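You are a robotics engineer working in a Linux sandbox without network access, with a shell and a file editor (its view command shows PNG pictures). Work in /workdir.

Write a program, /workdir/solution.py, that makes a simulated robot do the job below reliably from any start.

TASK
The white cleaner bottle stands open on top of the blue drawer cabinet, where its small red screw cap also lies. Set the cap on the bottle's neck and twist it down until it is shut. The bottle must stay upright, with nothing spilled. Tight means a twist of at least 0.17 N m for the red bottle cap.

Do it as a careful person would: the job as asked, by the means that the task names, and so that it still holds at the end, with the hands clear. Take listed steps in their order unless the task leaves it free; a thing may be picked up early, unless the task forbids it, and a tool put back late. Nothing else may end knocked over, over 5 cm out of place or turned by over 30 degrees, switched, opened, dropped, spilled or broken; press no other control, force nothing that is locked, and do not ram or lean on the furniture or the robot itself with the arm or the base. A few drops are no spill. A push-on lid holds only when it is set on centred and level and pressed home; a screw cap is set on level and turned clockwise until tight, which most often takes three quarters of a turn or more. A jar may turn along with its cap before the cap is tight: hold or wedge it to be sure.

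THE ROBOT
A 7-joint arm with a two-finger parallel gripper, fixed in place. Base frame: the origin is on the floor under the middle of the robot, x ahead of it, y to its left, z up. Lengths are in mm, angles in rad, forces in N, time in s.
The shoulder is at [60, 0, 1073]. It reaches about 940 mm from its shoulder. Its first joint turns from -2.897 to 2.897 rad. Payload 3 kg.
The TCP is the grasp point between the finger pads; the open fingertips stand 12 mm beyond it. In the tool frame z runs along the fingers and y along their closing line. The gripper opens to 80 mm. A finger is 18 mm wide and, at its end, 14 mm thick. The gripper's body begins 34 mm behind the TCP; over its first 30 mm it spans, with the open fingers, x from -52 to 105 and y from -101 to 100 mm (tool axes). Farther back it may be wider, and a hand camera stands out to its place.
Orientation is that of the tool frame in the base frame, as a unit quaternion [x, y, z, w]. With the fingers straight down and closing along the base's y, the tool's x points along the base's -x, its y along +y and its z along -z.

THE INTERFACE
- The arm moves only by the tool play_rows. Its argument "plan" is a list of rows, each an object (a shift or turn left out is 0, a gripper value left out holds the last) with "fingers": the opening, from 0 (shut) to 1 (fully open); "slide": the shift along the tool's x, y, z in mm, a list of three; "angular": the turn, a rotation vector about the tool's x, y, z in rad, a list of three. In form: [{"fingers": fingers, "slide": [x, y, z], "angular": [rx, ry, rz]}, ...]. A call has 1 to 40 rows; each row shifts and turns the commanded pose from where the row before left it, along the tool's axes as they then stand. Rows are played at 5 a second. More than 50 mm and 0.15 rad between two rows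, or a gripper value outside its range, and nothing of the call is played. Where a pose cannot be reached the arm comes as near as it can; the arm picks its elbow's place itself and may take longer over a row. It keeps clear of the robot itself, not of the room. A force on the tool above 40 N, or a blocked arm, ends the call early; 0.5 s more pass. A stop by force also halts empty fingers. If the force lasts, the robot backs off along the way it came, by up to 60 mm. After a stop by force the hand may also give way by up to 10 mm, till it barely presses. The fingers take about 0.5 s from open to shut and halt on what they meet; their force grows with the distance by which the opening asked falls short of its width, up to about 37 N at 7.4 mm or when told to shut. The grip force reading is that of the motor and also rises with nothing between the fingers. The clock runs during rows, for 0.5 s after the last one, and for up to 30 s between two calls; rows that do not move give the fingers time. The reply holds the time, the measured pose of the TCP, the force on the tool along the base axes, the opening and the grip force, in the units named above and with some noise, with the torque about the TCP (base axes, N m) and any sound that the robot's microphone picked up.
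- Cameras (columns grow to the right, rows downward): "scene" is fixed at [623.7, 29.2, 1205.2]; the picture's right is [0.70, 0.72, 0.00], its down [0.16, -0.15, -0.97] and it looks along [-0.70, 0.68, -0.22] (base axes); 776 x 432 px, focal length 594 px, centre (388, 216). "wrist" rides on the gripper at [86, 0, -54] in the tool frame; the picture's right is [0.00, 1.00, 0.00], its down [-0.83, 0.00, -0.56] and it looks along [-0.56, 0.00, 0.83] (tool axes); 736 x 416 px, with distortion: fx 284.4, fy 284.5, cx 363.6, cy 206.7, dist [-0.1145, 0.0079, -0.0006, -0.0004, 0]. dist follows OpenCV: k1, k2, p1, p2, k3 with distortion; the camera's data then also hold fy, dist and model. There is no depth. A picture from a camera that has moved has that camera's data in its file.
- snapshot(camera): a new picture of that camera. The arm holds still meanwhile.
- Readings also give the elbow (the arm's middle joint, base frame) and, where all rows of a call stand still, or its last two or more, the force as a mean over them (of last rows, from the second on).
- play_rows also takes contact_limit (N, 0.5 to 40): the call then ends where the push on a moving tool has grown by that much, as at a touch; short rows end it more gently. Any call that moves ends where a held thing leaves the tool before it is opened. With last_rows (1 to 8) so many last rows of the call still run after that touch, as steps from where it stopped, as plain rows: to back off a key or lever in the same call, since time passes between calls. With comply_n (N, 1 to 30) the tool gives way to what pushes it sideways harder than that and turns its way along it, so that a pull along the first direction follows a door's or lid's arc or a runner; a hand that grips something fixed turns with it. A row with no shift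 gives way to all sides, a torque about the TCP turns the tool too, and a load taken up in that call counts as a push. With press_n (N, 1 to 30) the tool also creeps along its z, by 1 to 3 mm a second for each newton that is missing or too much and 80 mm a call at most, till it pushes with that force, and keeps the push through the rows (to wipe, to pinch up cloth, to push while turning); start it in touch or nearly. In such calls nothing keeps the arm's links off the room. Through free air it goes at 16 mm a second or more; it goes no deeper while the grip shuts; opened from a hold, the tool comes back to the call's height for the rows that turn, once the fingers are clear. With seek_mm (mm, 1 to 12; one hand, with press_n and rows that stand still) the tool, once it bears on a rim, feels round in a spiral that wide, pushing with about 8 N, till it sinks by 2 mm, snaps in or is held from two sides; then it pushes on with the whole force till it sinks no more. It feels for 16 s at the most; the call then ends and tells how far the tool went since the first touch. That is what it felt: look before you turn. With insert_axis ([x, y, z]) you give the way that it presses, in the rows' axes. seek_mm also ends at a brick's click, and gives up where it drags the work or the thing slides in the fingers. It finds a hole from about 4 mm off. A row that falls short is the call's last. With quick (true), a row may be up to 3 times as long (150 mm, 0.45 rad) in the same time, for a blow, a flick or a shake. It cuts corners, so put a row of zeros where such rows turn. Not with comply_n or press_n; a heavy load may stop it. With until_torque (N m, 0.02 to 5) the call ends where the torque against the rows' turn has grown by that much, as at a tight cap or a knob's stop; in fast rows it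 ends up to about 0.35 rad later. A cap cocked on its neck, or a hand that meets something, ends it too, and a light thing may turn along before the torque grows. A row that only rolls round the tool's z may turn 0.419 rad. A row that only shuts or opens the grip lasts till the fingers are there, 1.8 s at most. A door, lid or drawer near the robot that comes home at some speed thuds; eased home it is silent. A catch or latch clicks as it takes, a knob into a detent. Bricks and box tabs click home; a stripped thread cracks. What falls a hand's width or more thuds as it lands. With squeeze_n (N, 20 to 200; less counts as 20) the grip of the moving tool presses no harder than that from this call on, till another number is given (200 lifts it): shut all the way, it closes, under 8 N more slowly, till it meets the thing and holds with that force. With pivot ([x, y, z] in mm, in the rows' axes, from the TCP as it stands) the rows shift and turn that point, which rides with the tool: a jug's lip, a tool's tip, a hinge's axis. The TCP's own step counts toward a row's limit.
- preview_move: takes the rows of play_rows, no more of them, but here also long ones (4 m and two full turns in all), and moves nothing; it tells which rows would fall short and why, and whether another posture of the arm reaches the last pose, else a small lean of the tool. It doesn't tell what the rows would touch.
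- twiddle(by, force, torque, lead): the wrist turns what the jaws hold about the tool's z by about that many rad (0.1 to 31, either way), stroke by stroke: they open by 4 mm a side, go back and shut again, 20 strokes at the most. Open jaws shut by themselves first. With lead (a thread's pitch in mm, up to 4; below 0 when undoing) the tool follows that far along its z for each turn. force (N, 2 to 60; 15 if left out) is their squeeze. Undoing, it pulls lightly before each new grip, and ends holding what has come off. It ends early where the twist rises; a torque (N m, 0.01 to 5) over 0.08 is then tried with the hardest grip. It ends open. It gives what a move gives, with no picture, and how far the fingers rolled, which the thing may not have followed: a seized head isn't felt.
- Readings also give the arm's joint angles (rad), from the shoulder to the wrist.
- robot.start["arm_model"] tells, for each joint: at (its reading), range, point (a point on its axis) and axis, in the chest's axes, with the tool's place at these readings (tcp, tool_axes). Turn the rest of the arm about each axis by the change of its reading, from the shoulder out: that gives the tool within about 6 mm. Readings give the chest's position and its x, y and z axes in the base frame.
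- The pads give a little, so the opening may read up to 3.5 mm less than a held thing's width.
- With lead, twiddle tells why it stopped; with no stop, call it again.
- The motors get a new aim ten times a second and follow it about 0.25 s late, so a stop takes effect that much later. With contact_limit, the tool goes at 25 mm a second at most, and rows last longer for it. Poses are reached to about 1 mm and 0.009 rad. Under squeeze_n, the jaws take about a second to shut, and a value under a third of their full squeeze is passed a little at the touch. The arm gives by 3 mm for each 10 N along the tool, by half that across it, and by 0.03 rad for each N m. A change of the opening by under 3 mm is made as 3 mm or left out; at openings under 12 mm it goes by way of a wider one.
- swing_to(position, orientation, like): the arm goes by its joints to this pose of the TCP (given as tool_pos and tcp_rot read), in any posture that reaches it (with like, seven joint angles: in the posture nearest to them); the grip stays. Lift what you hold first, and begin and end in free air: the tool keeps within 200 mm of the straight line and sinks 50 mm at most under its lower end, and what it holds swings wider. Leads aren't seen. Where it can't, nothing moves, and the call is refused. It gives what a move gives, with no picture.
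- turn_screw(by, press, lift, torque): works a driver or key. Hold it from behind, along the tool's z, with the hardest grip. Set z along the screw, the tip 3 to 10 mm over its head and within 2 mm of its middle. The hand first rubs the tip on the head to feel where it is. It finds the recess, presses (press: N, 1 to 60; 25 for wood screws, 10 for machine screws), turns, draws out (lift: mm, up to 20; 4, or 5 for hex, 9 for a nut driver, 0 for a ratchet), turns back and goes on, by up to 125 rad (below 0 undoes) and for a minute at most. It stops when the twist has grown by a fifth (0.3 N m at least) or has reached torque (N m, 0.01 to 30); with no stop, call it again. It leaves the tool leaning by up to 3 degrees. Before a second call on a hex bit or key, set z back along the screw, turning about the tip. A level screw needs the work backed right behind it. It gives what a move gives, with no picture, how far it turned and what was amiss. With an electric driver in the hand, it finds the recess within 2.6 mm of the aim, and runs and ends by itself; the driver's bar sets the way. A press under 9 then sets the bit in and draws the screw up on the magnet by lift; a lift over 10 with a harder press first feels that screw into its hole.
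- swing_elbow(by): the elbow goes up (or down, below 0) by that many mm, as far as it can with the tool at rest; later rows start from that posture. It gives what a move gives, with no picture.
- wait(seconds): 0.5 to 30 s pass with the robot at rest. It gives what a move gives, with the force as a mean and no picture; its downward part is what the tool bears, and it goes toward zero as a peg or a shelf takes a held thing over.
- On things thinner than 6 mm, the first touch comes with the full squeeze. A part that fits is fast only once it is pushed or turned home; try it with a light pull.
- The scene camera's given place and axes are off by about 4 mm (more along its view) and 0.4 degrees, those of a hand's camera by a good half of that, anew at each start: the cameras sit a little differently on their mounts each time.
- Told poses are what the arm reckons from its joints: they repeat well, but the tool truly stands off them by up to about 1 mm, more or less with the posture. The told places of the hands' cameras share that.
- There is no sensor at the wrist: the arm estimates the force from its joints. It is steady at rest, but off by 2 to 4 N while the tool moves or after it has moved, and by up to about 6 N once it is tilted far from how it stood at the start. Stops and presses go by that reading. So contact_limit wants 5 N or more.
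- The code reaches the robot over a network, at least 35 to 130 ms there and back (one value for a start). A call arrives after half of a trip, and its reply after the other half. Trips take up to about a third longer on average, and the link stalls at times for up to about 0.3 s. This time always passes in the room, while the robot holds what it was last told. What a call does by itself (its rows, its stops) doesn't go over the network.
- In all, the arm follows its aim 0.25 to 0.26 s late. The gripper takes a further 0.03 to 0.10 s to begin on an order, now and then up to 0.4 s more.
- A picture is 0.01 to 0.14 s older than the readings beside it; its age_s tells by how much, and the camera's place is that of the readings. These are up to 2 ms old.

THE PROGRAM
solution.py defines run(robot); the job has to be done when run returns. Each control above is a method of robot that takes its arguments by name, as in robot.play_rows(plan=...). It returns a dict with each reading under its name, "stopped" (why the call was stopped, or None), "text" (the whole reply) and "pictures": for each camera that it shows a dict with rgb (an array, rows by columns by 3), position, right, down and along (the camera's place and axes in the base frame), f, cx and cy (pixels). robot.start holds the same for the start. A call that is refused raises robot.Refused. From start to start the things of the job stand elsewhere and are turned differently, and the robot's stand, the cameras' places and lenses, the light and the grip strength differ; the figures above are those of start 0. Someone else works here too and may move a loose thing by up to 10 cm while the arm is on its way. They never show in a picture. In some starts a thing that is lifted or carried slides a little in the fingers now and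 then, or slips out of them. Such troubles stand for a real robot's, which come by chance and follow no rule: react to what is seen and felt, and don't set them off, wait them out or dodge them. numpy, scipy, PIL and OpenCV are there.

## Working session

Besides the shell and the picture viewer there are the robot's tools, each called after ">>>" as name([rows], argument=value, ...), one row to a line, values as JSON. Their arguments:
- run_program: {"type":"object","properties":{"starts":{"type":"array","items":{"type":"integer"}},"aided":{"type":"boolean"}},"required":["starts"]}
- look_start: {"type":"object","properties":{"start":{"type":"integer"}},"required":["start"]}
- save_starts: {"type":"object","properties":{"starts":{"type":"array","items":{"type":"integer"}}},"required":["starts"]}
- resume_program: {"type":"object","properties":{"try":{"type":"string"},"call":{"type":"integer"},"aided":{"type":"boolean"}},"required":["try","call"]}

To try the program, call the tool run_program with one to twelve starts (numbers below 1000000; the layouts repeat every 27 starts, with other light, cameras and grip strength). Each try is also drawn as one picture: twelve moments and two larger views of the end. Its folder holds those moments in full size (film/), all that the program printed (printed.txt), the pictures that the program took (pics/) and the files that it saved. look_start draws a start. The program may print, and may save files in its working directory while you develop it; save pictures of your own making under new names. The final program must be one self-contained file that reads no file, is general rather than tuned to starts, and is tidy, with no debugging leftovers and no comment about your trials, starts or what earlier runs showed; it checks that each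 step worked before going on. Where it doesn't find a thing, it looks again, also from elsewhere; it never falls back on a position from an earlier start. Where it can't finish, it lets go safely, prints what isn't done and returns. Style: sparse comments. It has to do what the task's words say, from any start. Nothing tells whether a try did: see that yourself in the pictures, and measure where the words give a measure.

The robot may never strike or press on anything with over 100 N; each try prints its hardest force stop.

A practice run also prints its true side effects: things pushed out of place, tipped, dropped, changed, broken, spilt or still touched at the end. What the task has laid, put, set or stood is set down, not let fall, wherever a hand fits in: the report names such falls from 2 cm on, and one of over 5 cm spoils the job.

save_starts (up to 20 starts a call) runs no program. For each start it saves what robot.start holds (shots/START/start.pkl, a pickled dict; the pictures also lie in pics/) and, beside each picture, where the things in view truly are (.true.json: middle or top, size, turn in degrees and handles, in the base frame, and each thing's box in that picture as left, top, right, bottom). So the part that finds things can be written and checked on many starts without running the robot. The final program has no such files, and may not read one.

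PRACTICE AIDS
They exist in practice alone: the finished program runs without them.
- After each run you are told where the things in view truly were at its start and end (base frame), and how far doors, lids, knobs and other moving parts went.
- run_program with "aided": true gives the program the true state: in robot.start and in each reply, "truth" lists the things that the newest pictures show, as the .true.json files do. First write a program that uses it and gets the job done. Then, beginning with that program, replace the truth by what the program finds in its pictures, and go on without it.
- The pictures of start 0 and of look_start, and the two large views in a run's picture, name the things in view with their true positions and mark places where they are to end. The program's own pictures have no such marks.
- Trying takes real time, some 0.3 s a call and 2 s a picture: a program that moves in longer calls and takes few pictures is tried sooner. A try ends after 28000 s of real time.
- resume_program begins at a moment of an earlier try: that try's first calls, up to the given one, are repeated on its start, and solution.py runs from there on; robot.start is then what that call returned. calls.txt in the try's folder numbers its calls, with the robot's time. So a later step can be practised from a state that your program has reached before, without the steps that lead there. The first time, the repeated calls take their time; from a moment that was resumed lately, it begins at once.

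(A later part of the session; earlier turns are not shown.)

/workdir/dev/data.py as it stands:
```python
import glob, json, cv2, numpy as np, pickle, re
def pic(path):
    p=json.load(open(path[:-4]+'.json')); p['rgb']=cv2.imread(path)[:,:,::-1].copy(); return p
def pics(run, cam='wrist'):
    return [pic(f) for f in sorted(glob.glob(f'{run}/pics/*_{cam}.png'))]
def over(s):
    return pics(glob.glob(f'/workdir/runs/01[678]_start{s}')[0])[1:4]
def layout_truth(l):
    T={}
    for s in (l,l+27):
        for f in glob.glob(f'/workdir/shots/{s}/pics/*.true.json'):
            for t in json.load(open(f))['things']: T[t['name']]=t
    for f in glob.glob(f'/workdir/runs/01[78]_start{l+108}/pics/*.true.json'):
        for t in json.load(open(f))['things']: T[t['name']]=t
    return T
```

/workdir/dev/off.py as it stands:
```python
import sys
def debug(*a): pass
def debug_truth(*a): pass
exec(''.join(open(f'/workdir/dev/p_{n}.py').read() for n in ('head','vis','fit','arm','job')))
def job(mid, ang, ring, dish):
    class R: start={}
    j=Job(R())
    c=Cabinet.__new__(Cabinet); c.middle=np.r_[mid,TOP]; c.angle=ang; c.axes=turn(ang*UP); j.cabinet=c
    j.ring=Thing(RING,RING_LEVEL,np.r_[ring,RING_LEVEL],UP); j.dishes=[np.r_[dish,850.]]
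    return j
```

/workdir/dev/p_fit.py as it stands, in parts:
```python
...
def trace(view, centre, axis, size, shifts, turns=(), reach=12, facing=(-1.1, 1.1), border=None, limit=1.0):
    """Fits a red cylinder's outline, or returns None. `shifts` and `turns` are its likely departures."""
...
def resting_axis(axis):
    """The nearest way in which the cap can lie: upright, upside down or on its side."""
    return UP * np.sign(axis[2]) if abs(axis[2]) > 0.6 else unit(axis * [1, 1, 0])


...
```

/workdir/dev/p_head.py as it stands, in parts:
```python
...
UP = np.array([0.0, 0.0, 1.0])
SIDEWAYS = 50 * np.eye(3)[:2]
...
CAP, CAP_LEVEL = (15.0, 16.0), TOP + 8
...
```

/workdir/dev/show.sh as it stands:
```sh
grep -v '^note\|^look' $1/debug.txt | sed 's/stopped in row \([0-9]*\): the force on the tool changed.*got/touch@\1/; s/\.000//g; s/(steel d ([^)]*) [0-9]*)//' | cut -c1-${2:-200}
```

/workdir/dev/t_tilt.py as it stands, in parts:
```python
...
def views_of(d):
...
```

```bash
cd /workdir; python dev/sum.py 044; sh dev/show.sh runs/044_start353 220 | tail -50
```

```text
start346 G [C@58s>239,482 t0] |? |? G s t14 H [B@134s>75,768 t0] | | g.02/.47 (168) g.14/.22 (186) g.19/.00 (193) g.23/.11 (198) g.24/.38 (199) | OK 0.24 N m.
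start347 G [C@62s>253,484 t180] |? |? G P [C@115s>201,556 t89] G P [C@145s>204,552 t0] G t15 | | g.03/.09 (106) g.12/.46 (122) g.23/.40 (135) g.25/.66 (136) g.26/.73 (136) | OK 0.26 N m.
start348 G [C@62s>127,741 t179] |? |? G P [C@134s>52,741 t88] newC newC G | |? newC G P [C@225s>57,739 t0] G t23 t23 t23 t14 H | | g.01/.27 (527) | g-.02/.01 (545) g.18/.61 (561) STOP( stopped in row 10: the force on the tool pas) g.23/.50 (569) g.22/.31 (569) | OK 0.22 N m.
start349 G [C@64s>192,484 t178] |? |? newB G P [C@123s>145,485 t89] G [C@148s>140,477 t90] |? |? G P [C@206s>427,621 t180] G P [C@251s>144,487 t90] G P [C@284s>146,483 t0] G t25 t16 | | g.03/.57 (187) g.07/.34 (204) STOP( stopped in row 10: the force on the tool pas) | g.22/1.38 (221) | g.26/.42 (223) g.23/1.02 (223) H | OK 0.23 N m.
start350 G [C@61s>150,519 t180] |? |? G P [C@109s>92,603 t90] G P [C@138s>96,601 t0] G t15 | | g.04/.48 (382) | g.09/.44 (399) g.19/.22 (409) g.22/.66 (410) g.20/.86 (411) | OK 0.20 N m.
start351 G [C@70s>236,518 t180] |? |? G P [C@117s>385,557 t90] G P [C@168s>399,559 t0] newC G t15 | | g.03/.46 (481) g.03/.52 (498) g.18/.89 (514) g.23/.63 (516) g.22/.96 (516) g.20/.62 (516) | OK 0.20 N m.
start352 G [C@68s>147,458 t179] |? |? G P [C@125s>93,480 t90] newC G [C@134s>112,467 t176] |? |? G P [C@184s>96,483 t90] G |? |? G P [C@248s>378,622 t180] G P [C@292s>89,489 t90] newC newC newB G P [C@343s>95,485 t0] newC newB G t15 | H | g.02/.66 (276) g.07/.22 (292) g.21/.65 (305) g.08/.47 (308) g.23/.93 (309) g.20/1.08 (309) | OK 0.20 N m.
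start353 G [C@63s>154,483 t180] |? |? G P [C@112s>99,493 t90] newC G P Not done: there is no room to grasp the cap
PIC 33.200 ([100.2, 713.8, 816.0] 3.149 -0.138) 1.307 ((cleaner (203 692 874) 0) (red bot (100 712 808) 0) )
hollow 19.444 [0.0, 0.0, 1.0] 1 1.198 0.026
PIC 34.700 ([100.3, 713.7, 816.0] 3.149 -0.138) 1.307 ((cleaner (203 692 874) 0) (red bot (100 713 809) 0) )
held [1.259, -0.076, 8.25] 0.347 ([-1.044, 0.076, 0.145] 0.770) 28.500
FLIPPED
TRUE rel 0 bottle -136 (203 692 874) 0 cap 11 (154 483 809) 180
PIC 63 ([202.6, 693.8, 1024.5] 4.513 0.001) -0.182 ((cleaner (203 692 874) 0)  (red bot (154 483 809) 180))
inspect 0.414 ([0.085, 0.112, 0.0] 0.162) None
inspect 0.542 ([0.085, 0.112, 0.0] 0.162) None
PIC 66 ([242.9, 694.6, 1089.7] 3.557 0.001) 0.689 ((cleaner (203 692 874) 0)  (red bot (154 483 809) 180))
PIC 70.300 ([242.7, 694.9, 1089.9] 5.351 0.004) -1.025 ((cleaner (203 692 874) 0)  (red bot (154 483 809) 180))
NEW THING (15 16) [153.79, 484.63, 808.0] [0.0, 0.0, 1.0] 0.131 None
hollow 9.351 [0.0, 0.0, 1.0] 0.625 nan nan
dish (([222.86, 796.95, 850.0] 0.130) ([218.86, 804.95, 850.0] 0.160))
option -75.633 ([154.44, 481.07, 816.99] 4.921 -0.489) 58.746
PIC 76 ([154.7, 481.0, 1000.0] 4.924 -0.487) -0.630 ((cleaner (203 692 874) 0) (red bot (154 483 809) 180) )
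hollow 16.790 [-0.0, -0.0, 1.0] 1 0.565 -0.753
dish (([222.86, 796.95, 850.0] 0.131) ([226.86, 804.95, 850.0] 0.104))
PIC 82.800 ([154.2, 481.4, 863.9] 4.922 -0.490) -1.826 ((cleaner (203 692 874) 0) (red bot (154 483 809) 180) )
hollow 18.099 [-0.0, -0.0, 1.0] 1 0.724 -0.547
PIC 85.700 ([154.7, 481.8, 818.5] 4.923 -0.492) -1.960 ((cleaner (203 692 874) 0) (red bot (154 483 809) 180) )
hollow 6.824 [-0.0, -0.0, 1.0] 1 1.866 -0.515
PIC 87.200 ([154.7, 481.8, 818.6] 4.923 -0.492) -1.960 ((cleaner (203 692 874) 0) (red bot (154 483 809) 180) )
held [1.81, -0.09, 10.46] 0.247 ([0.519, 0.091, -0.278] 0.457) 28.600
option -6.400 ([96.12, 496.34, 821.08] 5.525 0.873) 78.273
STOP 105.400 [94.9, 496.0, 820.9] touch@15 () (1.988 0.667 -0.323 1.885 -0.349 1.330 -0.517)
put [101.67, 489.63, 816.14] [0.713, -0.671, -0.205] touch@15 0
TRUE rel -36 bottle -136 (203 692 874) 0 cap 47 (101 490 816) 102
PIC 112.700 ([104.7, 487.4, 820.8] 5.528 -0.488) -2.077 ((cleaner (203 692 874) 0) (red bot (99 493 815) 90) )
dish (([222.86, 796.95, 850.0] 0.130) ([250.86, 800.95, 850.0] 0.057))
option -20.675 ([104.23, 487.22, 821.62] 5.528 -0.489) 71.276
PIC 118.100 ([103.9, 487.9, 1000.2] 5.528 -0.487) -1.620 ((cleaner (203 692 874) 0) (red bot (99 493 815) 90) )
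NEW THING (15 16) [99.84, 494.56, 815.0] [0.729, -0.685, -0.0] 0.238 [101.67, 489.63, 815.0]
hollow 9.468 [0.729, -0.685, -0.0] 1 1.296 0.054
dish (([222.86, 796.95, 850.0] 0.130) ([194.86, 404.95, 850.0] 0.061))
dish (([222.86, 796.95, 850.0] 0.130) ([194.86, 404.95, 850.0] 0.061))
option -20.679 ([102.39, 492.16, 821.62] 5.529 -0.489) 71.057
PIC 121 ([102.7, 491.9, 1000.2] 5.528 -0.487) -1.611 ((cleaner (203 692 874) 0) (red bot (99 493 815) 90) )
hollow 9.298 [0.732, -0.682, -0.0] 1 1.326 -0
dish (([222.86, 796.95, 850.0] 0.130) ([190.86, 400.95, 850.0] 0.072))
PIC 127.700 ([102.2, 490.8, 868.3] 5.529 -0.489) -1.899 ((cleaner (203 692 874) 0) (red bot (99 493 815) 90) )
hollow 30.621 [0.715, -0.699, 0.0] 1 1.113 0.067
PIC 130.600 ([101.2, 493.3, 824.6] 5.529 -0.489) -2.037 ((cleaner (203 692 874) 0) (red bot (99 493 815) 90) )
hollow 39.395 [0.699, -0.715, 0.0] 1 1.043 0.036
PIC 132.100 ([101.2, 493.3, 824.6] 5.528 -0.486) -2.040 ((cleaner (203 692 874) 0) (red bot (100 494 816) 90) )
held [2.7, -0.03, 10.66] 0.235 ([-1.014, 0.032, 0.536] 1.486) 28.600
option -6.400 ([95.85, 496.59, 817.96] 5.525 0.873) 75.415
put [102.51, 488.88, 811.18] [0.153, -0.148, 0.977] None 0
TRUE rel -41 bottle -136 (203 692 874) 0 cap 52 (101 490 814) 12
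dish (([222.86, 796.95, 850.0] 0.130) ([86.86, 460.95, 850.0] 0.128))
```

View /workdir/runs/044_start353/film.png

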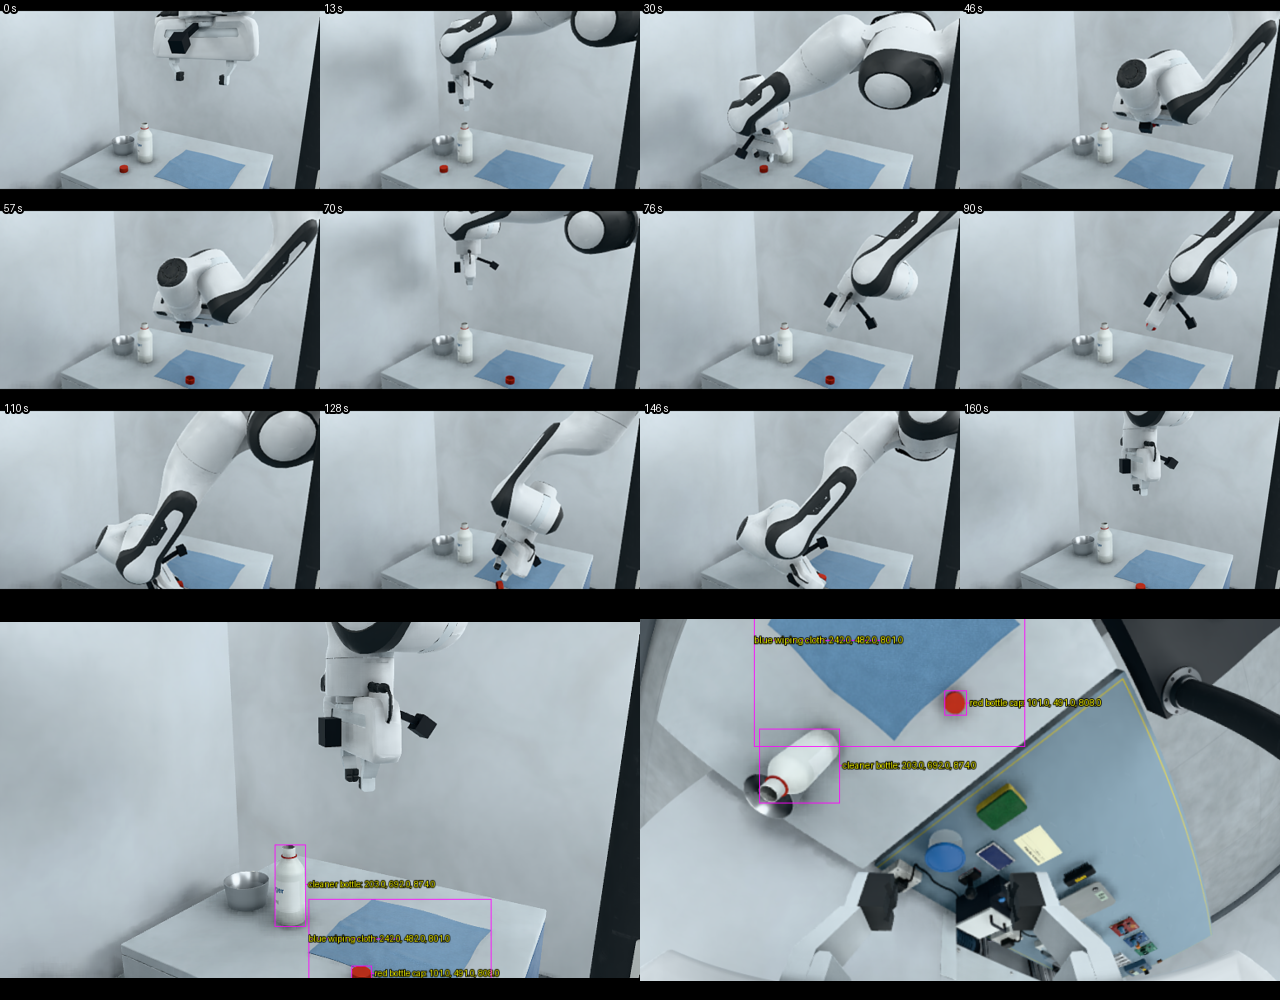

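```bash
cd /workdir; sh dev/show.sh runs/044_start349 200 | awk '/FLIPPED/{f=1} f' | head -70
```

```text
FLIPPED
TRUE rel 0 bottle 154 (120 721 874) 0 cap 11 (192 484 809) 178
PIC 64 ([117.9, 721.0, 1026.7] 4.630 -0.004) -0.058 ((cleaner (120 721 874) 0)  (red bot (192 484 809) 178))
inspect 0.454 ([0.092, -0.025, 0.0] 0.094) None
inspect 0.468 ([0.092, -0.025, 0.0] 0.094) None
PIC 67.400 ([286.8, 688.0, 1089.7] 3.498 -0) 0.780 ((cleaner (120 721 874) 0)  (red bot (192 484 809) 178))
PIC 71.700 ([286.9, 688.2, 1090.0] 5.286 0.004) -0.932 ((cleaner (120 721 874) 0)  (red bot (192 484 809) 178))
PIC 76 ([136.3, 737.9, 1089.9] 3.715 -0.004) 0.808 ((cleaner (120 721 874) 0)  (red bot (192 484 809) 178))
NEW THING (15 16) [191.51, 483.3, 808.0] [0.0, 0.0, 1.0] 0.145 None
hollow 8.314 [0.0, 0.0, 1.0] 1 0.664 -0.898
dish (([346.35, 769.91, 850.0] 0.208) ([346.35, 769.91, 850.0] 0.240))
option -75.633 ([192.0, 479.77, 816.99] 4.847 -0.489) 58.763
PIC 82.400 ([190.6, 478.7, 1000.1] 4.843 -0.488) -0.759 ((cleaner (120 721 874) 0) (red bot (192 484 809) 178) )
hollow 16.641 [-0.0, -0.0, 1.0] 1 0.586 -0.747
NEW THING (14.800 2) [120.04, 712.56, 931.44] [0.0, 0.0, 1.0] 0.191 [118.58, 720.62, 931.44]
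dish (([346.35, 769.91, 850.0] 0.207) ([346.35, 765.91, 850.0] 0.192))
dish (([346.35, 769.91, 850.0] 0.207) ([346.35, 765.91, 850.0] 0.192))
option -75.633 ([191.33, 480.16, 816.99] 4.848 -0.489) 58.763
PIC 85.800 ([191.8, 480.0, 1000.1] 4.843 -0.488) -0.764 ((cleaner (120 721 874) 0) (red bot (192 484 809) 178) )
hollow 16.782 [-0.0, -0.0, 1.0] 1 0.559 -0.755
dish (([346.35, 769.91, 850.0] 0.207) ([342.35, 761.91, 850.0] 0.167))
PIC 92.800 ([191.6, 479.8, 863.1] 4.853 -0.488) -1.836 ((cleaner (120 721 874) 0) (red bot (192 484 809) 178) )
hollow 17.576 [-0.0, -0.0, 1.0] 1 0.724 -0.533
PIC 95.800 ([191.4, 481.2, 819.9] 4.853 -0.488) -2.021 ((cleaner (120 721 874) 0) (red bot (192 484 809) 178) )
hollow 6.987 [-0.0, -0.0, 1.0] 1 1.469 -0.474
PIC 97.400 ([191.3, 481.2, 820.0] 4.851 -0.488) -2.018 ((cleaner (120 721 874) 0) (red bot (191 484 809) 179) )
held [3.16, 0.11, 11.15] 0.348 ([-0.387, -0.112, 0.205] 0.608) 28.800
option -6.100 ([137.41, 488.37, 821.51] 5.735 0.873) 57.361
STOP 116.300 [136.5, 488.6, 820.9] touch@16 () (1.857 0.574 -0.227 2.032 -0.606 1.192 -0.546)
put [145.45, 483.16, 815.72] [0.836, -0.507, -0.209] touch@16 0
TRUE rel -47 bottle 154 (120 721 874) 0 cap 58 (145 483 816) 102
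PIC 123.400 ([148.5, 482.2, 821.1] 5.737 -0.484) -2.082 ((cleaner (120 721 874) 0) (red bot (145 485 815) 89) )
dish (([346.35, 765.91, 850.0] 0.206) ([310.35, 681.91, 850.0] 0.193))
option -20.375 ([148.46, 481.33, 821.62] 5.738 -0.489) 81.125
PIC 129.100 ([148.7, 481.8, 999.9] 5.735 -0.490) -1.854 ((cleaner (120 721 874) 0) (red bot (145 485 815) 89) )
hollow 9.377 [0.818, -0.576, 0.0] 1 1.404 0.026
dish (([346.35, 765.91, 850.0] 0.206) ([314.35, 685.91, 850.0] 0.168))
PIC 135.900 ([146.6, 482.3, 869.7] 5.735 -0.486) -1.995 ((cleaner (120 721 874) 0) (red bot (145 485 815) 89) )
hollow 30.312 [0.837, -0.547, 0.0] 1 1.260 0.101
PIC 139.200 ([145.8, 482.0, 823.5] 5.743 -0.490) -2.068 ((cleaner (120 721 874) 0) (red bot (145 485 815) 89) )
hollow 39.890 [0.833, -0.553, 0.0] 1 1.093 0.070
PIC 140.800 ([145.9, 482.0, 823.6] 5.743 -0.489) -2.070 ((cleaner (120 721 874) 0) (red bot (145 483 816) 90) )
held [1.28, -0.86, 10.12] 0.396 None 28.500
PIC 148.600 ([119.8, 719.7, 1024.1] 4.629 0) 0.173 ((cleaner (120 721 874) 0)  (red bot (140 477 815) 90))
inspect 0.471 ([-0.192, 2.067, 0.0] 0.110) None
inspect 0.480 ([-0.192, 2.067, 0.0] 0.110) None
PIC 151.900 ([285.9, 687.8, 1090.5] 3.496 -0.004) 0.991 ((cleaner (120 721 874) 0)  (red bot (140 477 815) 90))
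PIC 156.300 ([285.8, 687.8, 1090.4] 5.291 0) -0.730 ((cleaner (120 721 874) 0)  (red bot (140 477 815) 90))
NEW THING (15 16) [139.21, 476.83, 815.0] [-0.865, 0.501, -0.0] 0.175 None
hollow 2.489 [0.865, -0.501, 0.0] 1 1.557 -0.018
dish (([346.35, 765.91, 850.0] 0.207) ([346.35, 769.91, 850.0] 0.239))
option -13.454 ([134.7, 479.52, 820.33] 5.758 0.780) 75.087
PIC 162.700 ([135.4, 478.8, 1000.4] 5.761 0.777) -0.590 ((cleaner (120 721 874) 0) (red bot (140 477 815) 90) )
hollow 0.925 [0.856, -0.517, 0.0] 1 1.096 -0
dish (([346.35, 765.91, 850.0] 0.207) ([342.35, 761.91, 850.0] 0.219))
PIC 169.800 ([134.0, 478.6, 865.1] 5.759 0.782) -0.354 ((cleaner (120 721 874) 0) (red bot (140 477 815) 90) )
hollow 2.989 [0.866, -0.5, -0.0] 1 1.262 0.058
PIC 172.900 ([134.5, 479.2, 821.3] 5.759 0.782) -0.295 ((cleaner (120 721 874) 0) (red bot (140 477 815) 90) )
hollow 6.024 [0.85, -0.527, 0.0] 1 1.328 0.081
PIC 174.600 ([134.6, 479.2, 821.3] 5.761 0.784) -0.295 ((cleaner (120 721 874) 0) (red bot (140 476 815) 89) )
held [-1.54, 0.338, 8.445] 0.058 ([0.177, -0.338, 0.177] 0.406) 28.500
option -7.014 ([428.24, 618.01, 819.02] 5.081 -0.489) 65.953
STOP 195.400 [428.9, 617.7, 820.2] touch@15 () (0.414 0.915 0.642 1.710 -0.124 0.412 -1.044)
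put [427.02, 622.62, 813.24] [-0.106, 0.271, 0.957] touch@15 0
TRUE rel -16 bottle 154 (120 721 874) 0 cap 27 (427 622 812) 162
dish (([346.35, 765.91, 850.0] 0.207) ([342.35, 761.91, 850.0] 0.219))
option 8 ([427.02, 622.62, 814.0] 4.580 0) 53.873
PIC 206.700 ([427.5, 622.4, 999.6] 4.581 0) -0.250 ((cleaner (120 721 874) 0) (red bot (427 621 808) 180) )
hollow 15.554 [0.0, 0.0, 1.0] 1 0.600 -0.800
dish (([346.35, 765.91, 850.0] 0.207) ([346.35, 769.91, 850.0] 0.221))
```

```bash
cd /workdir; sh dev/show.sh runs/044_start352 200 | awk '/^put/{f=1} f' | grep -v '^dish\|^option' | head -110
```

```text
put [98.63, 481.25, 817.89] [0.717, -0.666, -0.209] touch@14 0
TRUE rel -11 bottle -135 (45 755 874) 0 cap -120 (100 479 816) 106
PIC 125.900 ([101.5, 478.7, 821.4] 5.533 -0.490) -1.497 ((cleaner (45 755 874) 0) (red bot (93 480 815) 90) )
NEW THING (15 16) [98.04, 476.63, 815.0] [0.68, -0.733, 0.0] 0.440 [98.63, 481.25, 815.0]
hollow 41.100 [0.68, -0.733, 0.0] 0.903 nan nan
rolled [-1.773, -3.836, 0.068] 0.997
PIC 127.400 ([101.8, 478.8, 821.1] 5.533 -0.489) -1.496 ((cleaner (45 755 874) 0) (red bot (96 484 817) 88) )
held [0.472, 4.396, 6.569] 1.270 None 28.800
PIC 134.600 ([43.6, 744.9, 1024.6] 4.734 0.001) -0.215 ((cleaner (45 755 874) 0)  (red bot (112 467 809) 176))
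inspect 0.357 ([-0.155, -0.175, 0.0] 0.126) None
inspect 0.368 ([-0.155, -0.175, 0.0] 0.126) None
PIC 137.900 ([238.1, 686.8, 1090.5] 3.563 -0.002) 0.613 ((cleaner (45 755 874) 0)  (red bot (112 467 809) 176))
PIC 142.100 ([238.4, 686.7, 1090.1] 5.352 -0.004) -1.091 ((cleaner (45 755 874) 0)  (red bot (112 467 809) 176))
NEW THING (15 16) [110.63, 466.82, 808.0] [0.0, 0.0, 1.0] 0.225 None
hollow 8.565 [0.0, 0.0, 1.0] 1 0.677 -1.098
PIC 147.400 ([112.6, 463.4, 999.9] 5.008 -0.486) -0.326 ((cleaner (45 755 874) 0) (red bot (112 467 809) 176) )
hollow 16.702 [-0.0, -0.0, 1.0] 1 0.609 -0.693
PIC 154.200 ([111.6, 465.0, 864.8] 5.005 -0.490) -0.627 ((cleaner (45 755 874) 0) (red bot (112 467 809) 176) )
hollow 18.457 [-0.0, -0.0, 1.0] 1 0.897 -0.651
PIC 157.300 ([112.6, 464.2, 818.4] 5.005 -0.490) -0.721 ((cleaner (45 755 874) 0) (red bot (112 467 809) 176) )
hollow 5.840 [-0.061, 0.003, 0.998] 1 1.772 -0.589
PIC 158.800 ([112.6, 464.1, 818.4] 5.005 -0.490) -0.721 ((cleaner (45 755 874) 0) (red bot (111 467 809) 176) )
held [1.16, 0.48, 10.33] 0.380 ([0.242, -0.483, -0.129] 1.161) 28.800
STOP 176.800 [92.1, 487.0, 821.2] touch@15 () (-0.831 -0.749 2.484 1.936 -0.129 1.265 -0.675)
put [98.47, 481.07, 815.69] [0.717, -0.665, -0.209] touch@15 0
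TRUE rel -8 bottle -135 (45 755 874) 0 cap -123 (98 481 816) 101
PIC 184.200 ([100.9, 478.8, 821.0] 5.538 -0.492) -2.246 ((cleaner (45 755 874) 0) (red bot (96 483 815) 90) )
hollow 40.793 [0.679, -0.734, 0.0] 1 1.667 0.164
rolled [0.391, -0.746, 0.114] 0.997
PIC 185.700 ([100.8, 478.7, 821.0] 5.538 -0.492) -2.246 ((cleaner (45 755 874) 0) (red bot (96 482 816) 90) )
held [0.556, 0.122, 6.381] 1.052 None 28.800
PIC 192.900 ([45.2, 744.9, 1023.3] 4.729 0.006) -0.204 ((cleaner (45 755 874) 0)  (red bot (94 481 815) 90))
inspect 0.327 ([-0.158, -0.019, 0.0] 0.116) None
inspect 0.336 ([-0.158, -0.019, 0.0] 0.116) None
PIC 196.300 ([238.3, 686.8, 1090.3] 3.561 0.001) 0.606 ((cleaner (45 755 874) 0)  (red bot (94 481 815) 90))
PIC 200.400 ([238.0, 687.5, 1090.1] 5.354 0.003) -1.096 ((cleaner (45 755 874) 0)  (red bot (94 481 815) 90))
NEW THING (15 16) [93.16, 482.01, 815.0] [-0.708, 0.706, -0.0] 0.180 None
hollow 1.055 [0.708, -0.706, 0.0] 1 1.179 0.049
PIC 206.500 ([90.2, 485.0, 998.5] 5.499 0.778) -0.665 ((cleaner (45 755 874) 0) (red bot (94 481 815) 90) )
hollow 0.915 [0.732, -0.681, 0.0] 1 1.093 0.021
PIC 213.100 ([90.2, 486.0, 864.4] 5.499 0.778) -0.663 ((cleaner (45 755 874) 0) (red bot (94 481 815) 90) )
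hollow 3.159 [0.724, -0.69, 0.0] 1 1.191 0.089
PIC 216 ([88.9, 486.0, 820.3] 5.499 0.778) -0.663 ((cleaner (45 755 874) 0) (red bot (94 481 815) 90) )
hollow 6.111 [0.713, -0.701, -0.0] 1 1 0.058
PIC 218.100 ([88.9, 485.9, 820.5] 5.499 0.778) -0.663 ((cleaner (45 755 874) 0) (red bot (93 481 815) 90) )
held [-0.085, 0.21, 8.108] 0.717 ([-0.348, -0.21, -0.343] 1.040) 28.800
STOP 237.600 [379.7, 618.5, 821.5] touch@12 () (-1.506 -0.874 2.438 1.714 1.391 0.866 -1.840)
put [378.01, 622.18, 814.86] [-0.116, 0.273, 0.955] touch@12 0
TRUE rel 14 bottle -135 (45 755 874) 0 cap -145 (377 623 811) 168
PIC 248.400 ([378.5, 621.9, 1000.8] 4.640 -0.009) -0.799 ((cleaner (45 755 874) 0) (red bot (378 622 808) 180) )
hollow 15.447 [0.0, 0.0, 1.0] 1 0.728 -0.701
PIC 252.700 ([376.7, 618.9, 999.8] 4.641 -0.487) -1.148 ((cleaner (45 755 874) 0) (red bot (378 622 808) 180) )
hollow 16.833 [-0.0, -0.0, 1.0] 1 0.555 -0.847
PIC 259.700 ([377.1, 618.7, 863.5] 4.641 -0.487) -1.377 ((cleaner (45 755 874) 0) (red bot (378 622 808) 180) )
hollow 18.043 [-0.0, -0.0, 1.0] 1 0.756 -0.649
PIC 262.900 ([376.9, 618.5, 817.0] 4.641 -0.487) -1.447 ((cleaner (45 755 874) 0) (red bot (378 622 808) 180) )
hollow 6.342 [-0.0, -0.0, 1.0] 1 1.753 -0.757
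PIC 264.500 ([377.0, 618.5, 817.0] 4.643 -0.492) -1.459 ((cleaner (45 755 874) 0) (red bot (376 622 808) 180) )
held [0.99, -0.1, 10.09] 0.367 ([-1.776, 0.099, 0.951] 0.797) 28.400
STOP 285 [92.2, 487.0, 824.5] touch@15 () (-0.679 -0.838 2.318 1.939 0.012 1.262 -0.777)
put [98.04, 481.6, 816.8] [0.717, -0.667, -0.205] touch@15 0
TRUE rel -11 bottle -135 (45 755 874) 0 cap -120 (98 481 816) 108
PIC 292.400 ([100.3, 479.0, 820.6] 5.534 -0.488) -2.227 ((cleaner (45 755 874) 0) (red bot (89 489 815) 90) )
NEW THING (15 16) [93.25, 485.53, 815.0] [0.682, -0.732, 0.0] 0.263 [98.04, 481.6, 815.0]
hollow 38.358 [0.682, -0.732, 0.0] 1 2.417 -0.027
rolled [-4.934, 3.988, 0.106] 0.997
PIC 297.600 ([95.3, 483.4, 1000.6] 5.464 -0.488) -1.283 ((cleaner (45 755 874) 0) (red bot (89 489 815) 90) )
NEW THING (15 16) [88.7, 489.4, 815.11] [0.735, -0.678, -0.0] 0.196 [93.11, 485.59, 815.11]
hollow 9.446 [0.735, -0.678, -0.0] 1 1.400 0.004
PIC 300.400 ([90.4, 486.8, 999.3] 5.535 -0.491) -1.365 ((cleaner (45 755 874) 0) (red bot (89 489 815) 90) )
hollow 9.300 [0.732, -0.682, -0.0] 1 1.290 0.036
NEW THING (14.800 2) [47.38, 747.79, 930.81] [0.0, 0.0, 1.0] 0.121 [44.32, 755.72, 930.81]
PIC 303.200 ([91.9, 486.3, 1000.5] 5.535 -0.491) -1.363 ((cleaner (45 755 874) 0) (red bot (89 489 815) 90) )
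hollow 9.273 [0.756, -0.655, -0.0] 1 1.365 0.007
PIC 310 ([91.0, 486.5, 865.8] 5.532 -0.483) -2.053 ((cleaner (45 755 874) 0) (red bot (89 489 815) 90) )
hollow 31.297 [0.746, -0.666, 0.0] 1 1.157 0.072
PIC 313.100 ([90.5, 488.0, 822.5] 5.534 -0.491) -2.224 ((cleaner (45 755 874) 0) (red bot (89 489 815) 90) )
hollow 41.202 [0.703, -0.712, 0.0] 1 1.169 0.080
PIC 314.900 ([90.5, 488.3, 821.4] 5.534 -0.491) -2.225 ((cleaner (45 755 874) 0) (red bot (89 489 815) 90) )
held [1.091, 0.488, 7.825] 0.406 ([-2.147, -0.488, 1.149] 1.341) 28.800
put [98.57, 481.2, 810.24] [0.147, -0.14, 0.979] None 0
TRUE rel 100 bottle -135 (45 755 874) 0 cap 129 (98 481 814) 13
PIC 343.800 ([99.1, 481.0, 1000.4] 5.038 -0.001) -0.288 ((cleaner (45 755 874) 0) (red bot (95 485 808) 0) )
NEW THING (15 16) [93.75, 484.84, 808.0] [0.0, 0.0, 1.0] 0.281 [98.57, 481.2, 808.0]
hollow 15.269 [0.0, 0.0, 1.0] 1 1.325 0.109
NEW THING (14.800 2) [44.59, 755.93, 930.92] [0.0, 0.0, 1.0] 0.096 [47.25, 748.12, 930.92]
PIC 347.200 ([93.7, 485.0, 999.8] 5.038 -0.001) -0.290 ((cleaner (45 755 874) 0) (red bot (95 485 808) 0) )
hollow 15.530 [0.0, 0.0, 1.0] 1 1.299 0.112
PIC 354.500 ([94.0, 485.3, 857.7] 5.043 0.004) -0.677 ((cleaner (45 755 874) 0) (red bot (95 485 808) 0) )
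hollow 24.885 [0.0, 0.0, 1.0] 1 1.144 0.062
PIC 357.800 ([94.1, 485.5, 814.1] 5.043 -0.002) -0.810 ((cleaner (45 755 874) 0) (red bot (95 485 808) 0) )
hollow 23.895 [0.0, 0.0, 1.0] 1 1.185 -0.016
PIC 359.700 ([94.2, 485.4, 813.9] 5.043 0) -0.808 ((cleaner (45 755 874) 0) (red bot (94 484 808) 0) )
held [0.372, 0.604, 6.16] 0.509 ([-0.106, -0.604, 0.0] 1.335) 28.800
PIC 366.600 ([43.7, 756.2, 1000.5] 5.881 -0.002) -1.367 ((cleaner (45 755 874) 0) (red bot (44 756 995) 0) )
hold (0.039 0.226 -0.023 0.283 31) 28.400
PIC 368.400 ([44.8, 755.1, 980.0] 5.886 -0.002) -1.388 ((cleaner (45 755 874) 0) (red bot (45 755 974) 0) )
hold (0.342 0.434 -0.021 0.160 32) 28.400
PIC 370.200 ([44.1, 754.8, 967.4] 5.883 0.002) -1.384 ((cleaner (45 755 874) 0) (red bot (44 754 962) 0) )
hold (0.445 0.521 -0.020 0.212 32) 28.400
settle [-0.657, 0.197, 0.01] -0 0.002 -0.002
settle [0.643, -0.003, -0.09] -0 -0.001 0.004
settle [-0.257, 0.497, 0.01] -0 0.003 -0.005
settle [0.243, -0.103, 0.41] -0 -0.001 0.004
STOP 379.700 [44.5, 755.5, 952.0] touch@10 () (-1.119 -0.915 2.442 1.171 0.569 1.241 -1.395)
touch [0.0, 0.0, 0.0] [0.15, 0.22, 15.31] (0.600 1.300 0.800) touch@10
PIC 379.700 ([44.5, 755.5, 952.0] 5.883 -0.001) -1.395 ((cleaner (45 755 874) 0) (red bot (45 755 947) 0) )
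hold (-0.202 0.220 -0.009 0.229 32) 28.400
TRUE rel 47 bottle -135 (45 755 874) 0 cap -178 (45 755 947) 0
press 14 [-0.09, -0.29, 15.2] [-0.003, -0.005] (0.700 1.900 3.900) (-0.200 0.180 0) 28.400 28.500 None
```

```bash
cd /workdir; cat dev/t_lean.py dev/lib.py dev/t_tiles.py | head -90; ls runs/044_start353/pics | head -50; grep -n "^PIC\|^look" runs/044_start353/debug.txt | cut -c1-150 | sed -n 25,50p
```

```text
import sys
sys.path.insert(0,'/workdir/dev')
from t_tilt import *
for d in ('034_start313','034_start321'):
    for v in views_of('/workdir/runs/'+d)[:40]:
        if v.true and v.true[1]>2 and v.true[0][2]<820 and np.linalg.norm((v.true[0]-v.place)[:2])<30:
            f=trace_cap(v,v.true[0]-[1,0,1.5],UP); g=trace_loose_cap(v,v.true[0],UP)
            print(d,v.t,v.place[2],v.true,*[x and (np.round(x.centre-v.true[0],1).tolist(),np.round(x.axis,2).tolist(),len(x.planes),round(x.error,2)) for x in (f,g)])
import numpy as np, cv2, pickle
from scipy.spatial.transform import Rotation as Rot

def down(yaw, tilt=0.0):
    x = np.array([np.cos(yaw), np.sin(yaw), 0]); z = np.array([0, 0, -1.0])
    return np.column_stack([x, np.cross(z, x), z]) @ Rot.from_rotvec([0, tilt, 0]).as_matrix()

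class Arm:
    def __init__(s, robot):
        s.robot = robot; s.r = robot.start; s.n = 0; s.log = []
    @property
    def p(s): return np.array(s.r['tool_pos'], float)
    @property
    def R(s): return Rot.from_quat(s.r['tcp_rot']).as_matrix()
    def show(s, tag, full=False):
        r = s.r
        e = Rot.from_matrix(s.R).as_euler('ZYX', degrees=True); e[2] = e[2] % 360 - 180; e = e.round(1).tolist()
        print(tag, 't', r['t'], 'p', r['tool_pos'], 'e', e, 'F', r['wrist_force'], 'T', r['wrist_torque'], 'gap', r['finger_gap'], r['finger_force'], 'q7', r['joint angles'][6], 'stop', (r['stopped'] or '')[:60])
        extra = [l for l in r['text'].split('\n') if not l.startswith(('t:', 'tool_pos', 'tcp_rot', 'wrist_', 'finger_', 'joint', 'elbow', 'chest', 'mean force', 'stopped'))]
        if extra: print('    ', extra)
        if full: print(r['text'], list(r.keys()), list(r.get('pictures', {})))
    def play(s, plan, **kw):
        s.r = s.robot.play_rows(plan=plan, **kw); return s.r
    def rows(s, p, R, step=40, turn=0.13, fingers=None):
        p0, R0 = s.p, s.R
        rv = Rot.from_matrix(R0.T @ R).as_rotvec(); d = np.asarray(p) - p0
        n = int(max(1, np.ceil(np.linalg.norm(d) / step), np.ceil(np.linalg.norm(rv) / turn)))
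        out = []
        for i in range(n):
            Ri = R0 @ Rot.from_rotvec(rv * i / n).as_matrix()
            row = {'slide': (Ri.T @ d / n).tolist(), 'angular': (rv / n).tolist()}
            if fingers is not None: row['fingers'] = fingers
            out.append(row)
        return out
    def go(s, p, R, step=40, turn=0.13, fingers=None, **kw):
        rows = s.rows(p, R, step, turn, fingers)
        for i in range(0, len(rows), 40): s.play(rows[i:i + 40], **kw)
        return s.r
    def snap(s, cam='wrist', tag=''):
        r = s.robot.snapshot(camera=cam)
        s.log.append((tag, cam, r['pictures'][cam], s.p, s.R, r.get('truth')))
        pickle.dump(s.log, open('log.pkl', 'wb'))
        return r
import sys,glob,cv2,numpy as np
d=sys.argv[1]; t0,t1=map(float,sys.argv[2:4])
tiles=[]
for f in sorted(glob.glob(d+'/pics/*_wrist.png')):
    n=int(f.split('/')[-1].split('_')[0])
    if t0<=n<=t1:
        im=cv2.resize(cv2.imread(f),(490,277)); cv2.putText(im,f'{n}',(5,20),0,0.7,(0,0,255),2); tiles.append(im)
tiles=tiles[:9]
while len(tiles)%3: tiles.append(0*tiles[0])
cv2.imwrite('/tmp/a.png',np.vstack([np.hstack(tiles[i:i+3]) for i in range(0,len(tiles),3)]))
000_scene.json
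000_scene.png
000_wrist.json
000_wrist.png
004_wrist.json
004_wrist.png
007_wrist.json
007_wrist.png
009_wrist.json
009_wrist.png
012_wrist.json
012_wrist.png
014_wrist.json
014_wrist.png
017_wrist.json
017_wrist.png
021_wrist.json
021_wrist.png
024_wrist.json
024_wrist.png
026_wrist.json
026_wrist.png
028_wrist.json
028_wrist.png
037_wrist.json
037_wrist.png
043_wrist.json
043_wrist.png
045_wrist.json
045_wrist.png
048_wrist.json
048_wrist.png
053_wrist.json
053_wrist.png
056_wrist.json
056_wrist.png
058_wrist.json
058_wrist.png
060_wrist.json
060_wrist.png
068_wrist.json
068_wrist.png
072_wrist.json
072_wrist.png
078_wrist.json
078_wrist.png
082_wrist.json
082_wrist.png
085_wrist.json
085_wrist.png
67:PIC 76.000 ([154.7, 481.0, 1000.0] 4.924 -0.487) -0.630 ((cleaner (203.000 692.000 874.000) 0) (red bot (154.000 483.000 809.000) 180) (steel d (22
71:look [1.831, -2.739, 0.078, -0.001, 0.001, 0.003] [154.0, 484.89, 808.43] [203.42, 693.61, 930.84]
73:PIC 82.800 ([154.2, 481.4, 863.9] 4.922 -0.490) -1.826 ((cleaner (203.000 692.000 874.000) 0) (red bot (154.000 483.000 809.000) 180) (steel d (220
76:look [1.816, -2.835, 0.183, -0.001, 0.001, 0.003] [154.0, 484.94, 808.58] [203.41, 693.61, 930.71]
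77:PIC 85.700 ([154.7, 481.8, 818.5] 4.923 -0.492) -1.960 ((cleaner (203.000 692.000 874.000) 0) (red bot (154.000 483.000 809.000) 180) (steel d (220
80:look [1.868, -2.747, 0.02, -0.001, 0.001, 0.003] [154.04, 485.08, 808.53] [203.41, 693.61, 930.9]
81:PIC 87.200 ([154.7, 481.8, 818.6] 4.923 -0.492) -1.960 ((cleaner (203.000 692.000 874.000) 0) (red bot (154.000 483.000 809.000) 180) (steel d (220
87:PIC 112.700 ([104.7, 487.4, 820.8] 5.528 -0.488) -2.077 ((cleaner (203.000 692.000 874.000) 0) (red bot (99.000 493.000 815.000) 90) (steel d (220.
88:look [1.868, -2.747, 0.02, -0.001, 0.001, 0.003] [101.67, 489.63, 815.0] [203.41, 693.61, 930.9]
91:PIC 118.100 ([103.9, 487.9, 1000.2] 5.528 -0.487) -1.620 ((cleaner (203.000 692.000 874.000) 0) (red bot (99.000 493.000 815.000) 90) (steel d (220
96:look [1.866, -2.751, 0.053, -0.001, 0.001, 0.003] [99.82, 494.57, 815.0] [203.41, 693.61, 930.89]
100:PIC 121.000 ([102.7, 491.9, 1000.2] 5.528 -0.487) -1.611 ((cleaner (203.000 692.000 874.000) 0) (red bot (99.000 493.000 815.000) 90) (steel d (22
104:look [1.866, -2.738, 0.066, -0.001, 0.001, 0.003] [99.74, 494.77, 814.92] [203.41, 693.61, 930.92]
106:PIC 127.700 ([102.2, 490.8, 868.3] 5.529 -0.489) -1.899 ((cleaner (203.000 692.000 874.000) 0) (red bot (99.000 493.000 815.000) 90) (steel d (220
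109:look [1.836, -2.558, -0.123, -0.001, 0.001, 0.003] [99.17, 495.18, 813.7] [203.43, 693.62, 931.14]
110:PIC 130.600 ([101.2, 493.3, 824.6] 5.529 -0.489) -2.037 ((cleaner (203.000 692.000 874.000) 0) (red bot (99.000 493.000 815.000) 90) (steel d (220
113:look [1.852, -2.553, -0.086, -0.001, 0.001, 0.003] [99.32, 495.09, 813.92] [203.43, 693.62, 931.12]
114:PIC 132.100 ([101.2, 493.3, 824.6] 5.528 -0.486) -2.040 ((cleaner (203.000 692.000 874.000) 0) (red bot (100.000 494.000 816.000) 90) (steel d (22
```

```bash
cd /workdir; cat dev/t_tilt.py; python - <<'E'
import cv2,numpy as np
a=[cv2.imread(f'/workdir/runs/044_start353/pics/{n}_wrist.png') for n in ('068','082')]
import glob
print(sorted(glob.glob('/workdir/runs/044_start352/pics/*wrist.png'))[18:30])
cv2.imwrite('/tmp/a.png',np.vstack(a))
E
```

```text
import sys,glob,re,numpy as np
sys.path.insert(0,'/workdir/dev')
from off import *
from data import *
def views_of(d):
    V=[]
    for f in sorted(glob.glob(d+'/pics/*_wrist.png')):
        v=View(pic(f),np.zeros(6)); v.f=f; V.append(v)
    out=[]
    for l in open(d+'/debug.txt'):
        if not l.startswith('PIC'): continue
        mm=re.match(r'PIC (\S+) \(\[(.*?)\] (\S+) (\S+)\)',l)
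        place=np.array([float(x) for x in mm.group(2).split(',')]); ax=attitude(float(mm.group(3)),float(mm.group(4)))
        cam=place+ax@[86,0,-54]
        v=min(V,key=lambda v:np.linalg.norm(v.told_place-cam)+1000*hasattr(v,'t'))
        v.t=float(mm.group(1)); v.place=place; v.ax=ax
        c=re.search(r'red bot \((.*?)\) (\d+)',l); v.true=c and (np.array([float(x) for x in c.group(1).split()]),int(c.group(2)))
        for finger in fingers(48): v.hidden|=v.mask(place+finger@ax.T,8)
        out.append(v)
    return out
if __name__=='__main__':
  tiles=[]
  for v in views_of('/workdir/runs/030_start2'):
    if 110<v.t<143:
        g=v.true[0]
        a=[trace_resting(v,np.r_[g[:2],815],bearing(an),CAP) for an in np.arange(0,np.pi,0.4)]
        b=[trace(v,np.r_[g[:2],815],bearing(an),CAP,50*np.eye(3)[:2],[UP,0.5*bearing(an+np.pi/2)]) for an in np.arange(0,np.pi,0.4)]
        for x in (a,b):
            print(v.t,[(len(f.planes),round(f.error,2),np.round(f.centre-g)[:2].tolist(),np.round(f.axis,1).tolist()) for f in sorted(filter(None,x),key=lambda f:f.error-len(f.planes)/72)][:3])
        p=v.project(g).astype(int); im=cv2.imread(v.f); im=cv2.copyMakeBorder(im,100,100,100,100,0)
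        tiles.append(cv2.resize(im[p[1]+20:p[1]+180,p[0]+20:p[0]+180],(320,320)))
  cv2.imwrite('/tmp/a.png',np.hstack(tiles))
['/workdir/runs/044_start352/pics/065_wrist.png', '/workdir/runs/044_start352/pics/067_wrist.png', '/workdir/runs/044_start352/pics/069_wrist.png', '/workdir/runs/044_start352/pics/077_wrist.png', '/workdir/runs/044_start352/pics/081_wrist.png', '/workdir/runs/044_start352/pics/083_wrist.png', '/workdir/runs/044_start352/pics/088_wrist.png', '/workdir/runs/044_start352/pics/090_wrist.png', '/workdir/runs/044_start352/pics/093_wrist.png', '/workdir/runs/044_start352/pics/097_wrist.png', '/workdir/runs/044_start352/pics/100_wrist.png', '/workdir/runs/044_start352/pics/102_wrist.png']
```

View /tmp/a.png

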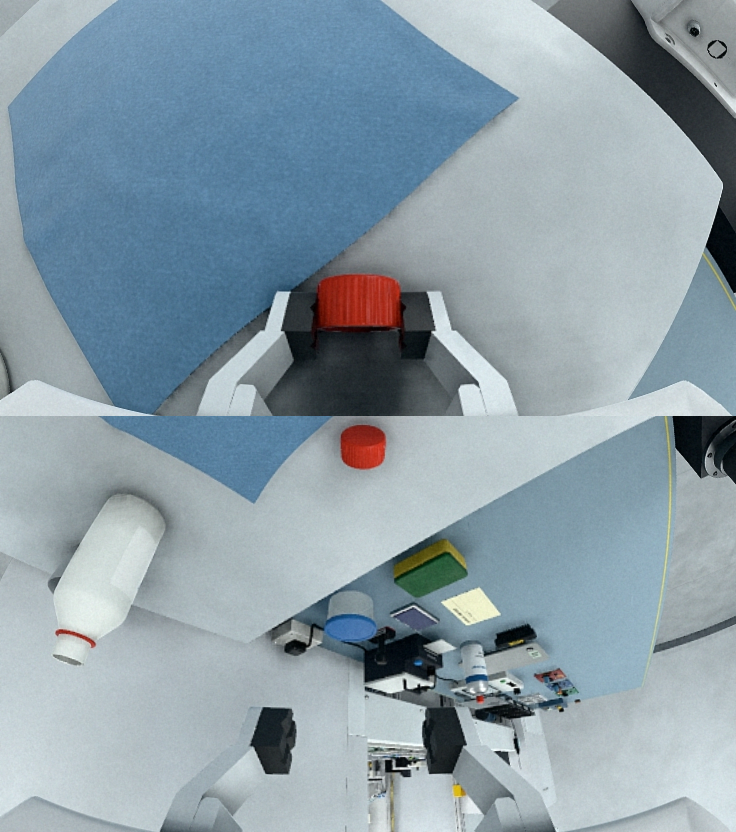

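```bash
cd /workdir; cat dev/off.py; cat > dev/t_side.py <<'E'
import sys
sys.path.insert(0,'/workdir/dev')
from t_tilt import *
import re
tiles=[]
for d in sorted(glob.glob('/workdir/runs/'+sys.argv[1]+'_start*')):
    L=open(d+'/debug.txt').read().split('\n')
    mount=[l for l in L if l.startswith('look')][-1]
    mount=np.array([float(x) for x in re.findall(r'\[(.*?)\]',mount)[0].split(',')])
    puts=[(i,l) for i,l in enumerate(L) if l.startswith('put')]
    V=views_of(d)
    for i,l in puts:
        c,a=[np.array([float(x) for x in g.split(',')]) for g in re.findall(r'\[(.*?)\]',l)[:2]]
        if abs(a[2])>0.6: continue
        t=[float(x.split()[1]) for x in L[i:] if x.startswith('PIC')][0]
        v=[v for v in V if v.t==t][0]; v.mount=mount
        a=resting_axis(a); c[2]=815
        fits=[trace(v,c,a,CAP,SIDEWAYS,[UP,0.3*np.cross(UP,a)],reach=r,limit=9) for r in (12,26)]
        print(d[-3:],t,v.f[-14:],v.true,np.round(v.true[0]-c,1),*[f and (np.round(f.centre-v.true[0],1).tolist(),np.round(f.axis,2).tolist(),len(f.planes),round(f.error,2),round(f.border,2)) for f in fits])
        im=cv2.imread(v.f); tiles.append(cv2.resize(im[216:416,263:463],(300,300)))
while len(tiles)%4: tiles.append(0*tiles[0])
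cv2.imwrite('/tmp/a.png',np.vstack([np.hstack(tiles[i:i+4]) for i in range(0,len(tiles),4)]))
E
python dev/t_side.py 044
```

```text
import sys
def debug(*a): pass
def debug_truth(*a): pass
exec(''.join(open(f'/workdir/dev/p_{n}.py').read() for n in ('head','vis','fit','arm','job')))
def job(mid, ang, ring, dish):
    class R: start={}
    j=Job(R())
    c=Cabinet.__new__(Cabinet); c.middle=np.r_[mid,TOP]; c.angle=ang; c.axes=turn(ang*UP); j.cabinet=c
    j.ring=Thing(RING,RING_LEVEL,np.r_[ring,RING_LEVEL],UP); j.dishes=[np.r_[dish,850.]]
    return j
347 115.6 /073_wrist.png (array([201., 556., 815.]), 89) [-1.8  3.8  0. ] ([1.5, -5.2, 0.0], [0.61, -0.8, 0.01], 72, np.float64(0.16), np.float64(1.15)) ([1.5, -5.2, 0.0], [0.61, -0.8, 0.01], 72, np.float64(0.16), np.float64(1.15))
348 134.1 /091_wrist.png (array([ 52., 741., 815.]), 88) [-5.2  0.5  0. ] ([-1.2, 1.9, 0.0], [0.97, -0.17, 0.17], 72, np.float64(0.44), np.float64(0.56)) ([-1.2, 1.9, 0.0], [0.97, -0.17, 0.17], 72, np.float64(0.44), np.float64(0.56))
349 123.4 /152_wrist.png (array([145., 485., 815.]), 89) [-0.4  1.8  0. ] ([-5.0, 0.5, 0.0], [0.9, -0.43, 0.07], 68, np.float64(0.42), np.float64(0.28)) ([-5.0, 0.5, 0.0], [0.9, -0.43, 0.07], 68, np.float64(0.42), np.float64(0.28))
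349 251.4 /150_wrist.png (array([144., 487., 815.]), 90) [-2.9  3.8  0. ] ([2.3, -3.4, 0.0], [0.88, -0.47, 0.06], 72, np.float64(0.26), np.float64(1.14)) ([2.3, -3.4, 0.0], [0.88, -0.47, 0.06], 72, np.float64(0.26), np.float64(1.14))
350 109.1 /073_wrist.png (array([ 92., 603., 815.]), 90) [-2.8  1.1  0. ] ([1.1, -1.2, 0.0], [0.72, -0.7, 0.01], 72, np.float64(0.26), np.float64(0.88)) ([1.1, -1.2, 0.0], [0.72, -0.7, 0.01], 72, np.float64(0.26), np.float64(0.88))
351 117.5 /073_wrist.png (array([385., 557., 815.]), 90) [3.2 2.4 0. ] ([-8.8, -0.4, 0.0], [-0.97, -0.23, 0.07], 69, np.float64(1.5), np.float64(1.73)) ([-8.8, -0.4, 0.0], [-0.97, -0.23, 0.07], 69, np.float64(1.5), np.float64(1.73))
352 125.9 /081_wrist.png (array([ 93., 480., 815.]), 90) [-5.6 -1.2  0. ] ([5.1, -3.4, 0.0], [0.68, -0.73, 0.09], 62, np.float64(0.43), np.float64(1.35)) ([2.7, -2.1, 0.0], [0.73, -0.68, 0.01], 63, np.float64(0.27), np.float64(0.97))
352 184.2 /115_wrist.png (array([ 96., 483., 815.]), 90) [-2.5  1.9  0. ] ([3.4, -3.1, 0.0], [0.67, -0.74, 0.05], 72, np.float64(0.19), np.float64(1.1)) ([3.4, -3.1, 0.0], [0.67, -0.74, 0.05], 72, np.float64(0.19), np.float64(1.1))
352 292.4 /174_wrist.png (array([ 89., 489., 815.]), 90) [-9.   7.4  0. ] ([4.2, -3.5, 0.0], [0.68, -0.73, 0.04], 72, np.float64(0.27), np.float64(1.22)) ([4.2, -3.5, 0.0], [0.68, -0.73, 0.04], 72, np.float64(0.27), np.float64(1.22))
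353 112.7 /072_wrist.png (array([ 99., 493., 815.]), 90) [-2.7  3.4  0. ] ([6.7, -4.1, 0.0], [0.65, -0.76, -0.02], 65, np.float64(0.79), np.float64(1.47)) ([6.7, -4.1, 0.0], [0.65, -0.76, -0.02], 65, np.float64(0.79), np.float64(1.47))
```

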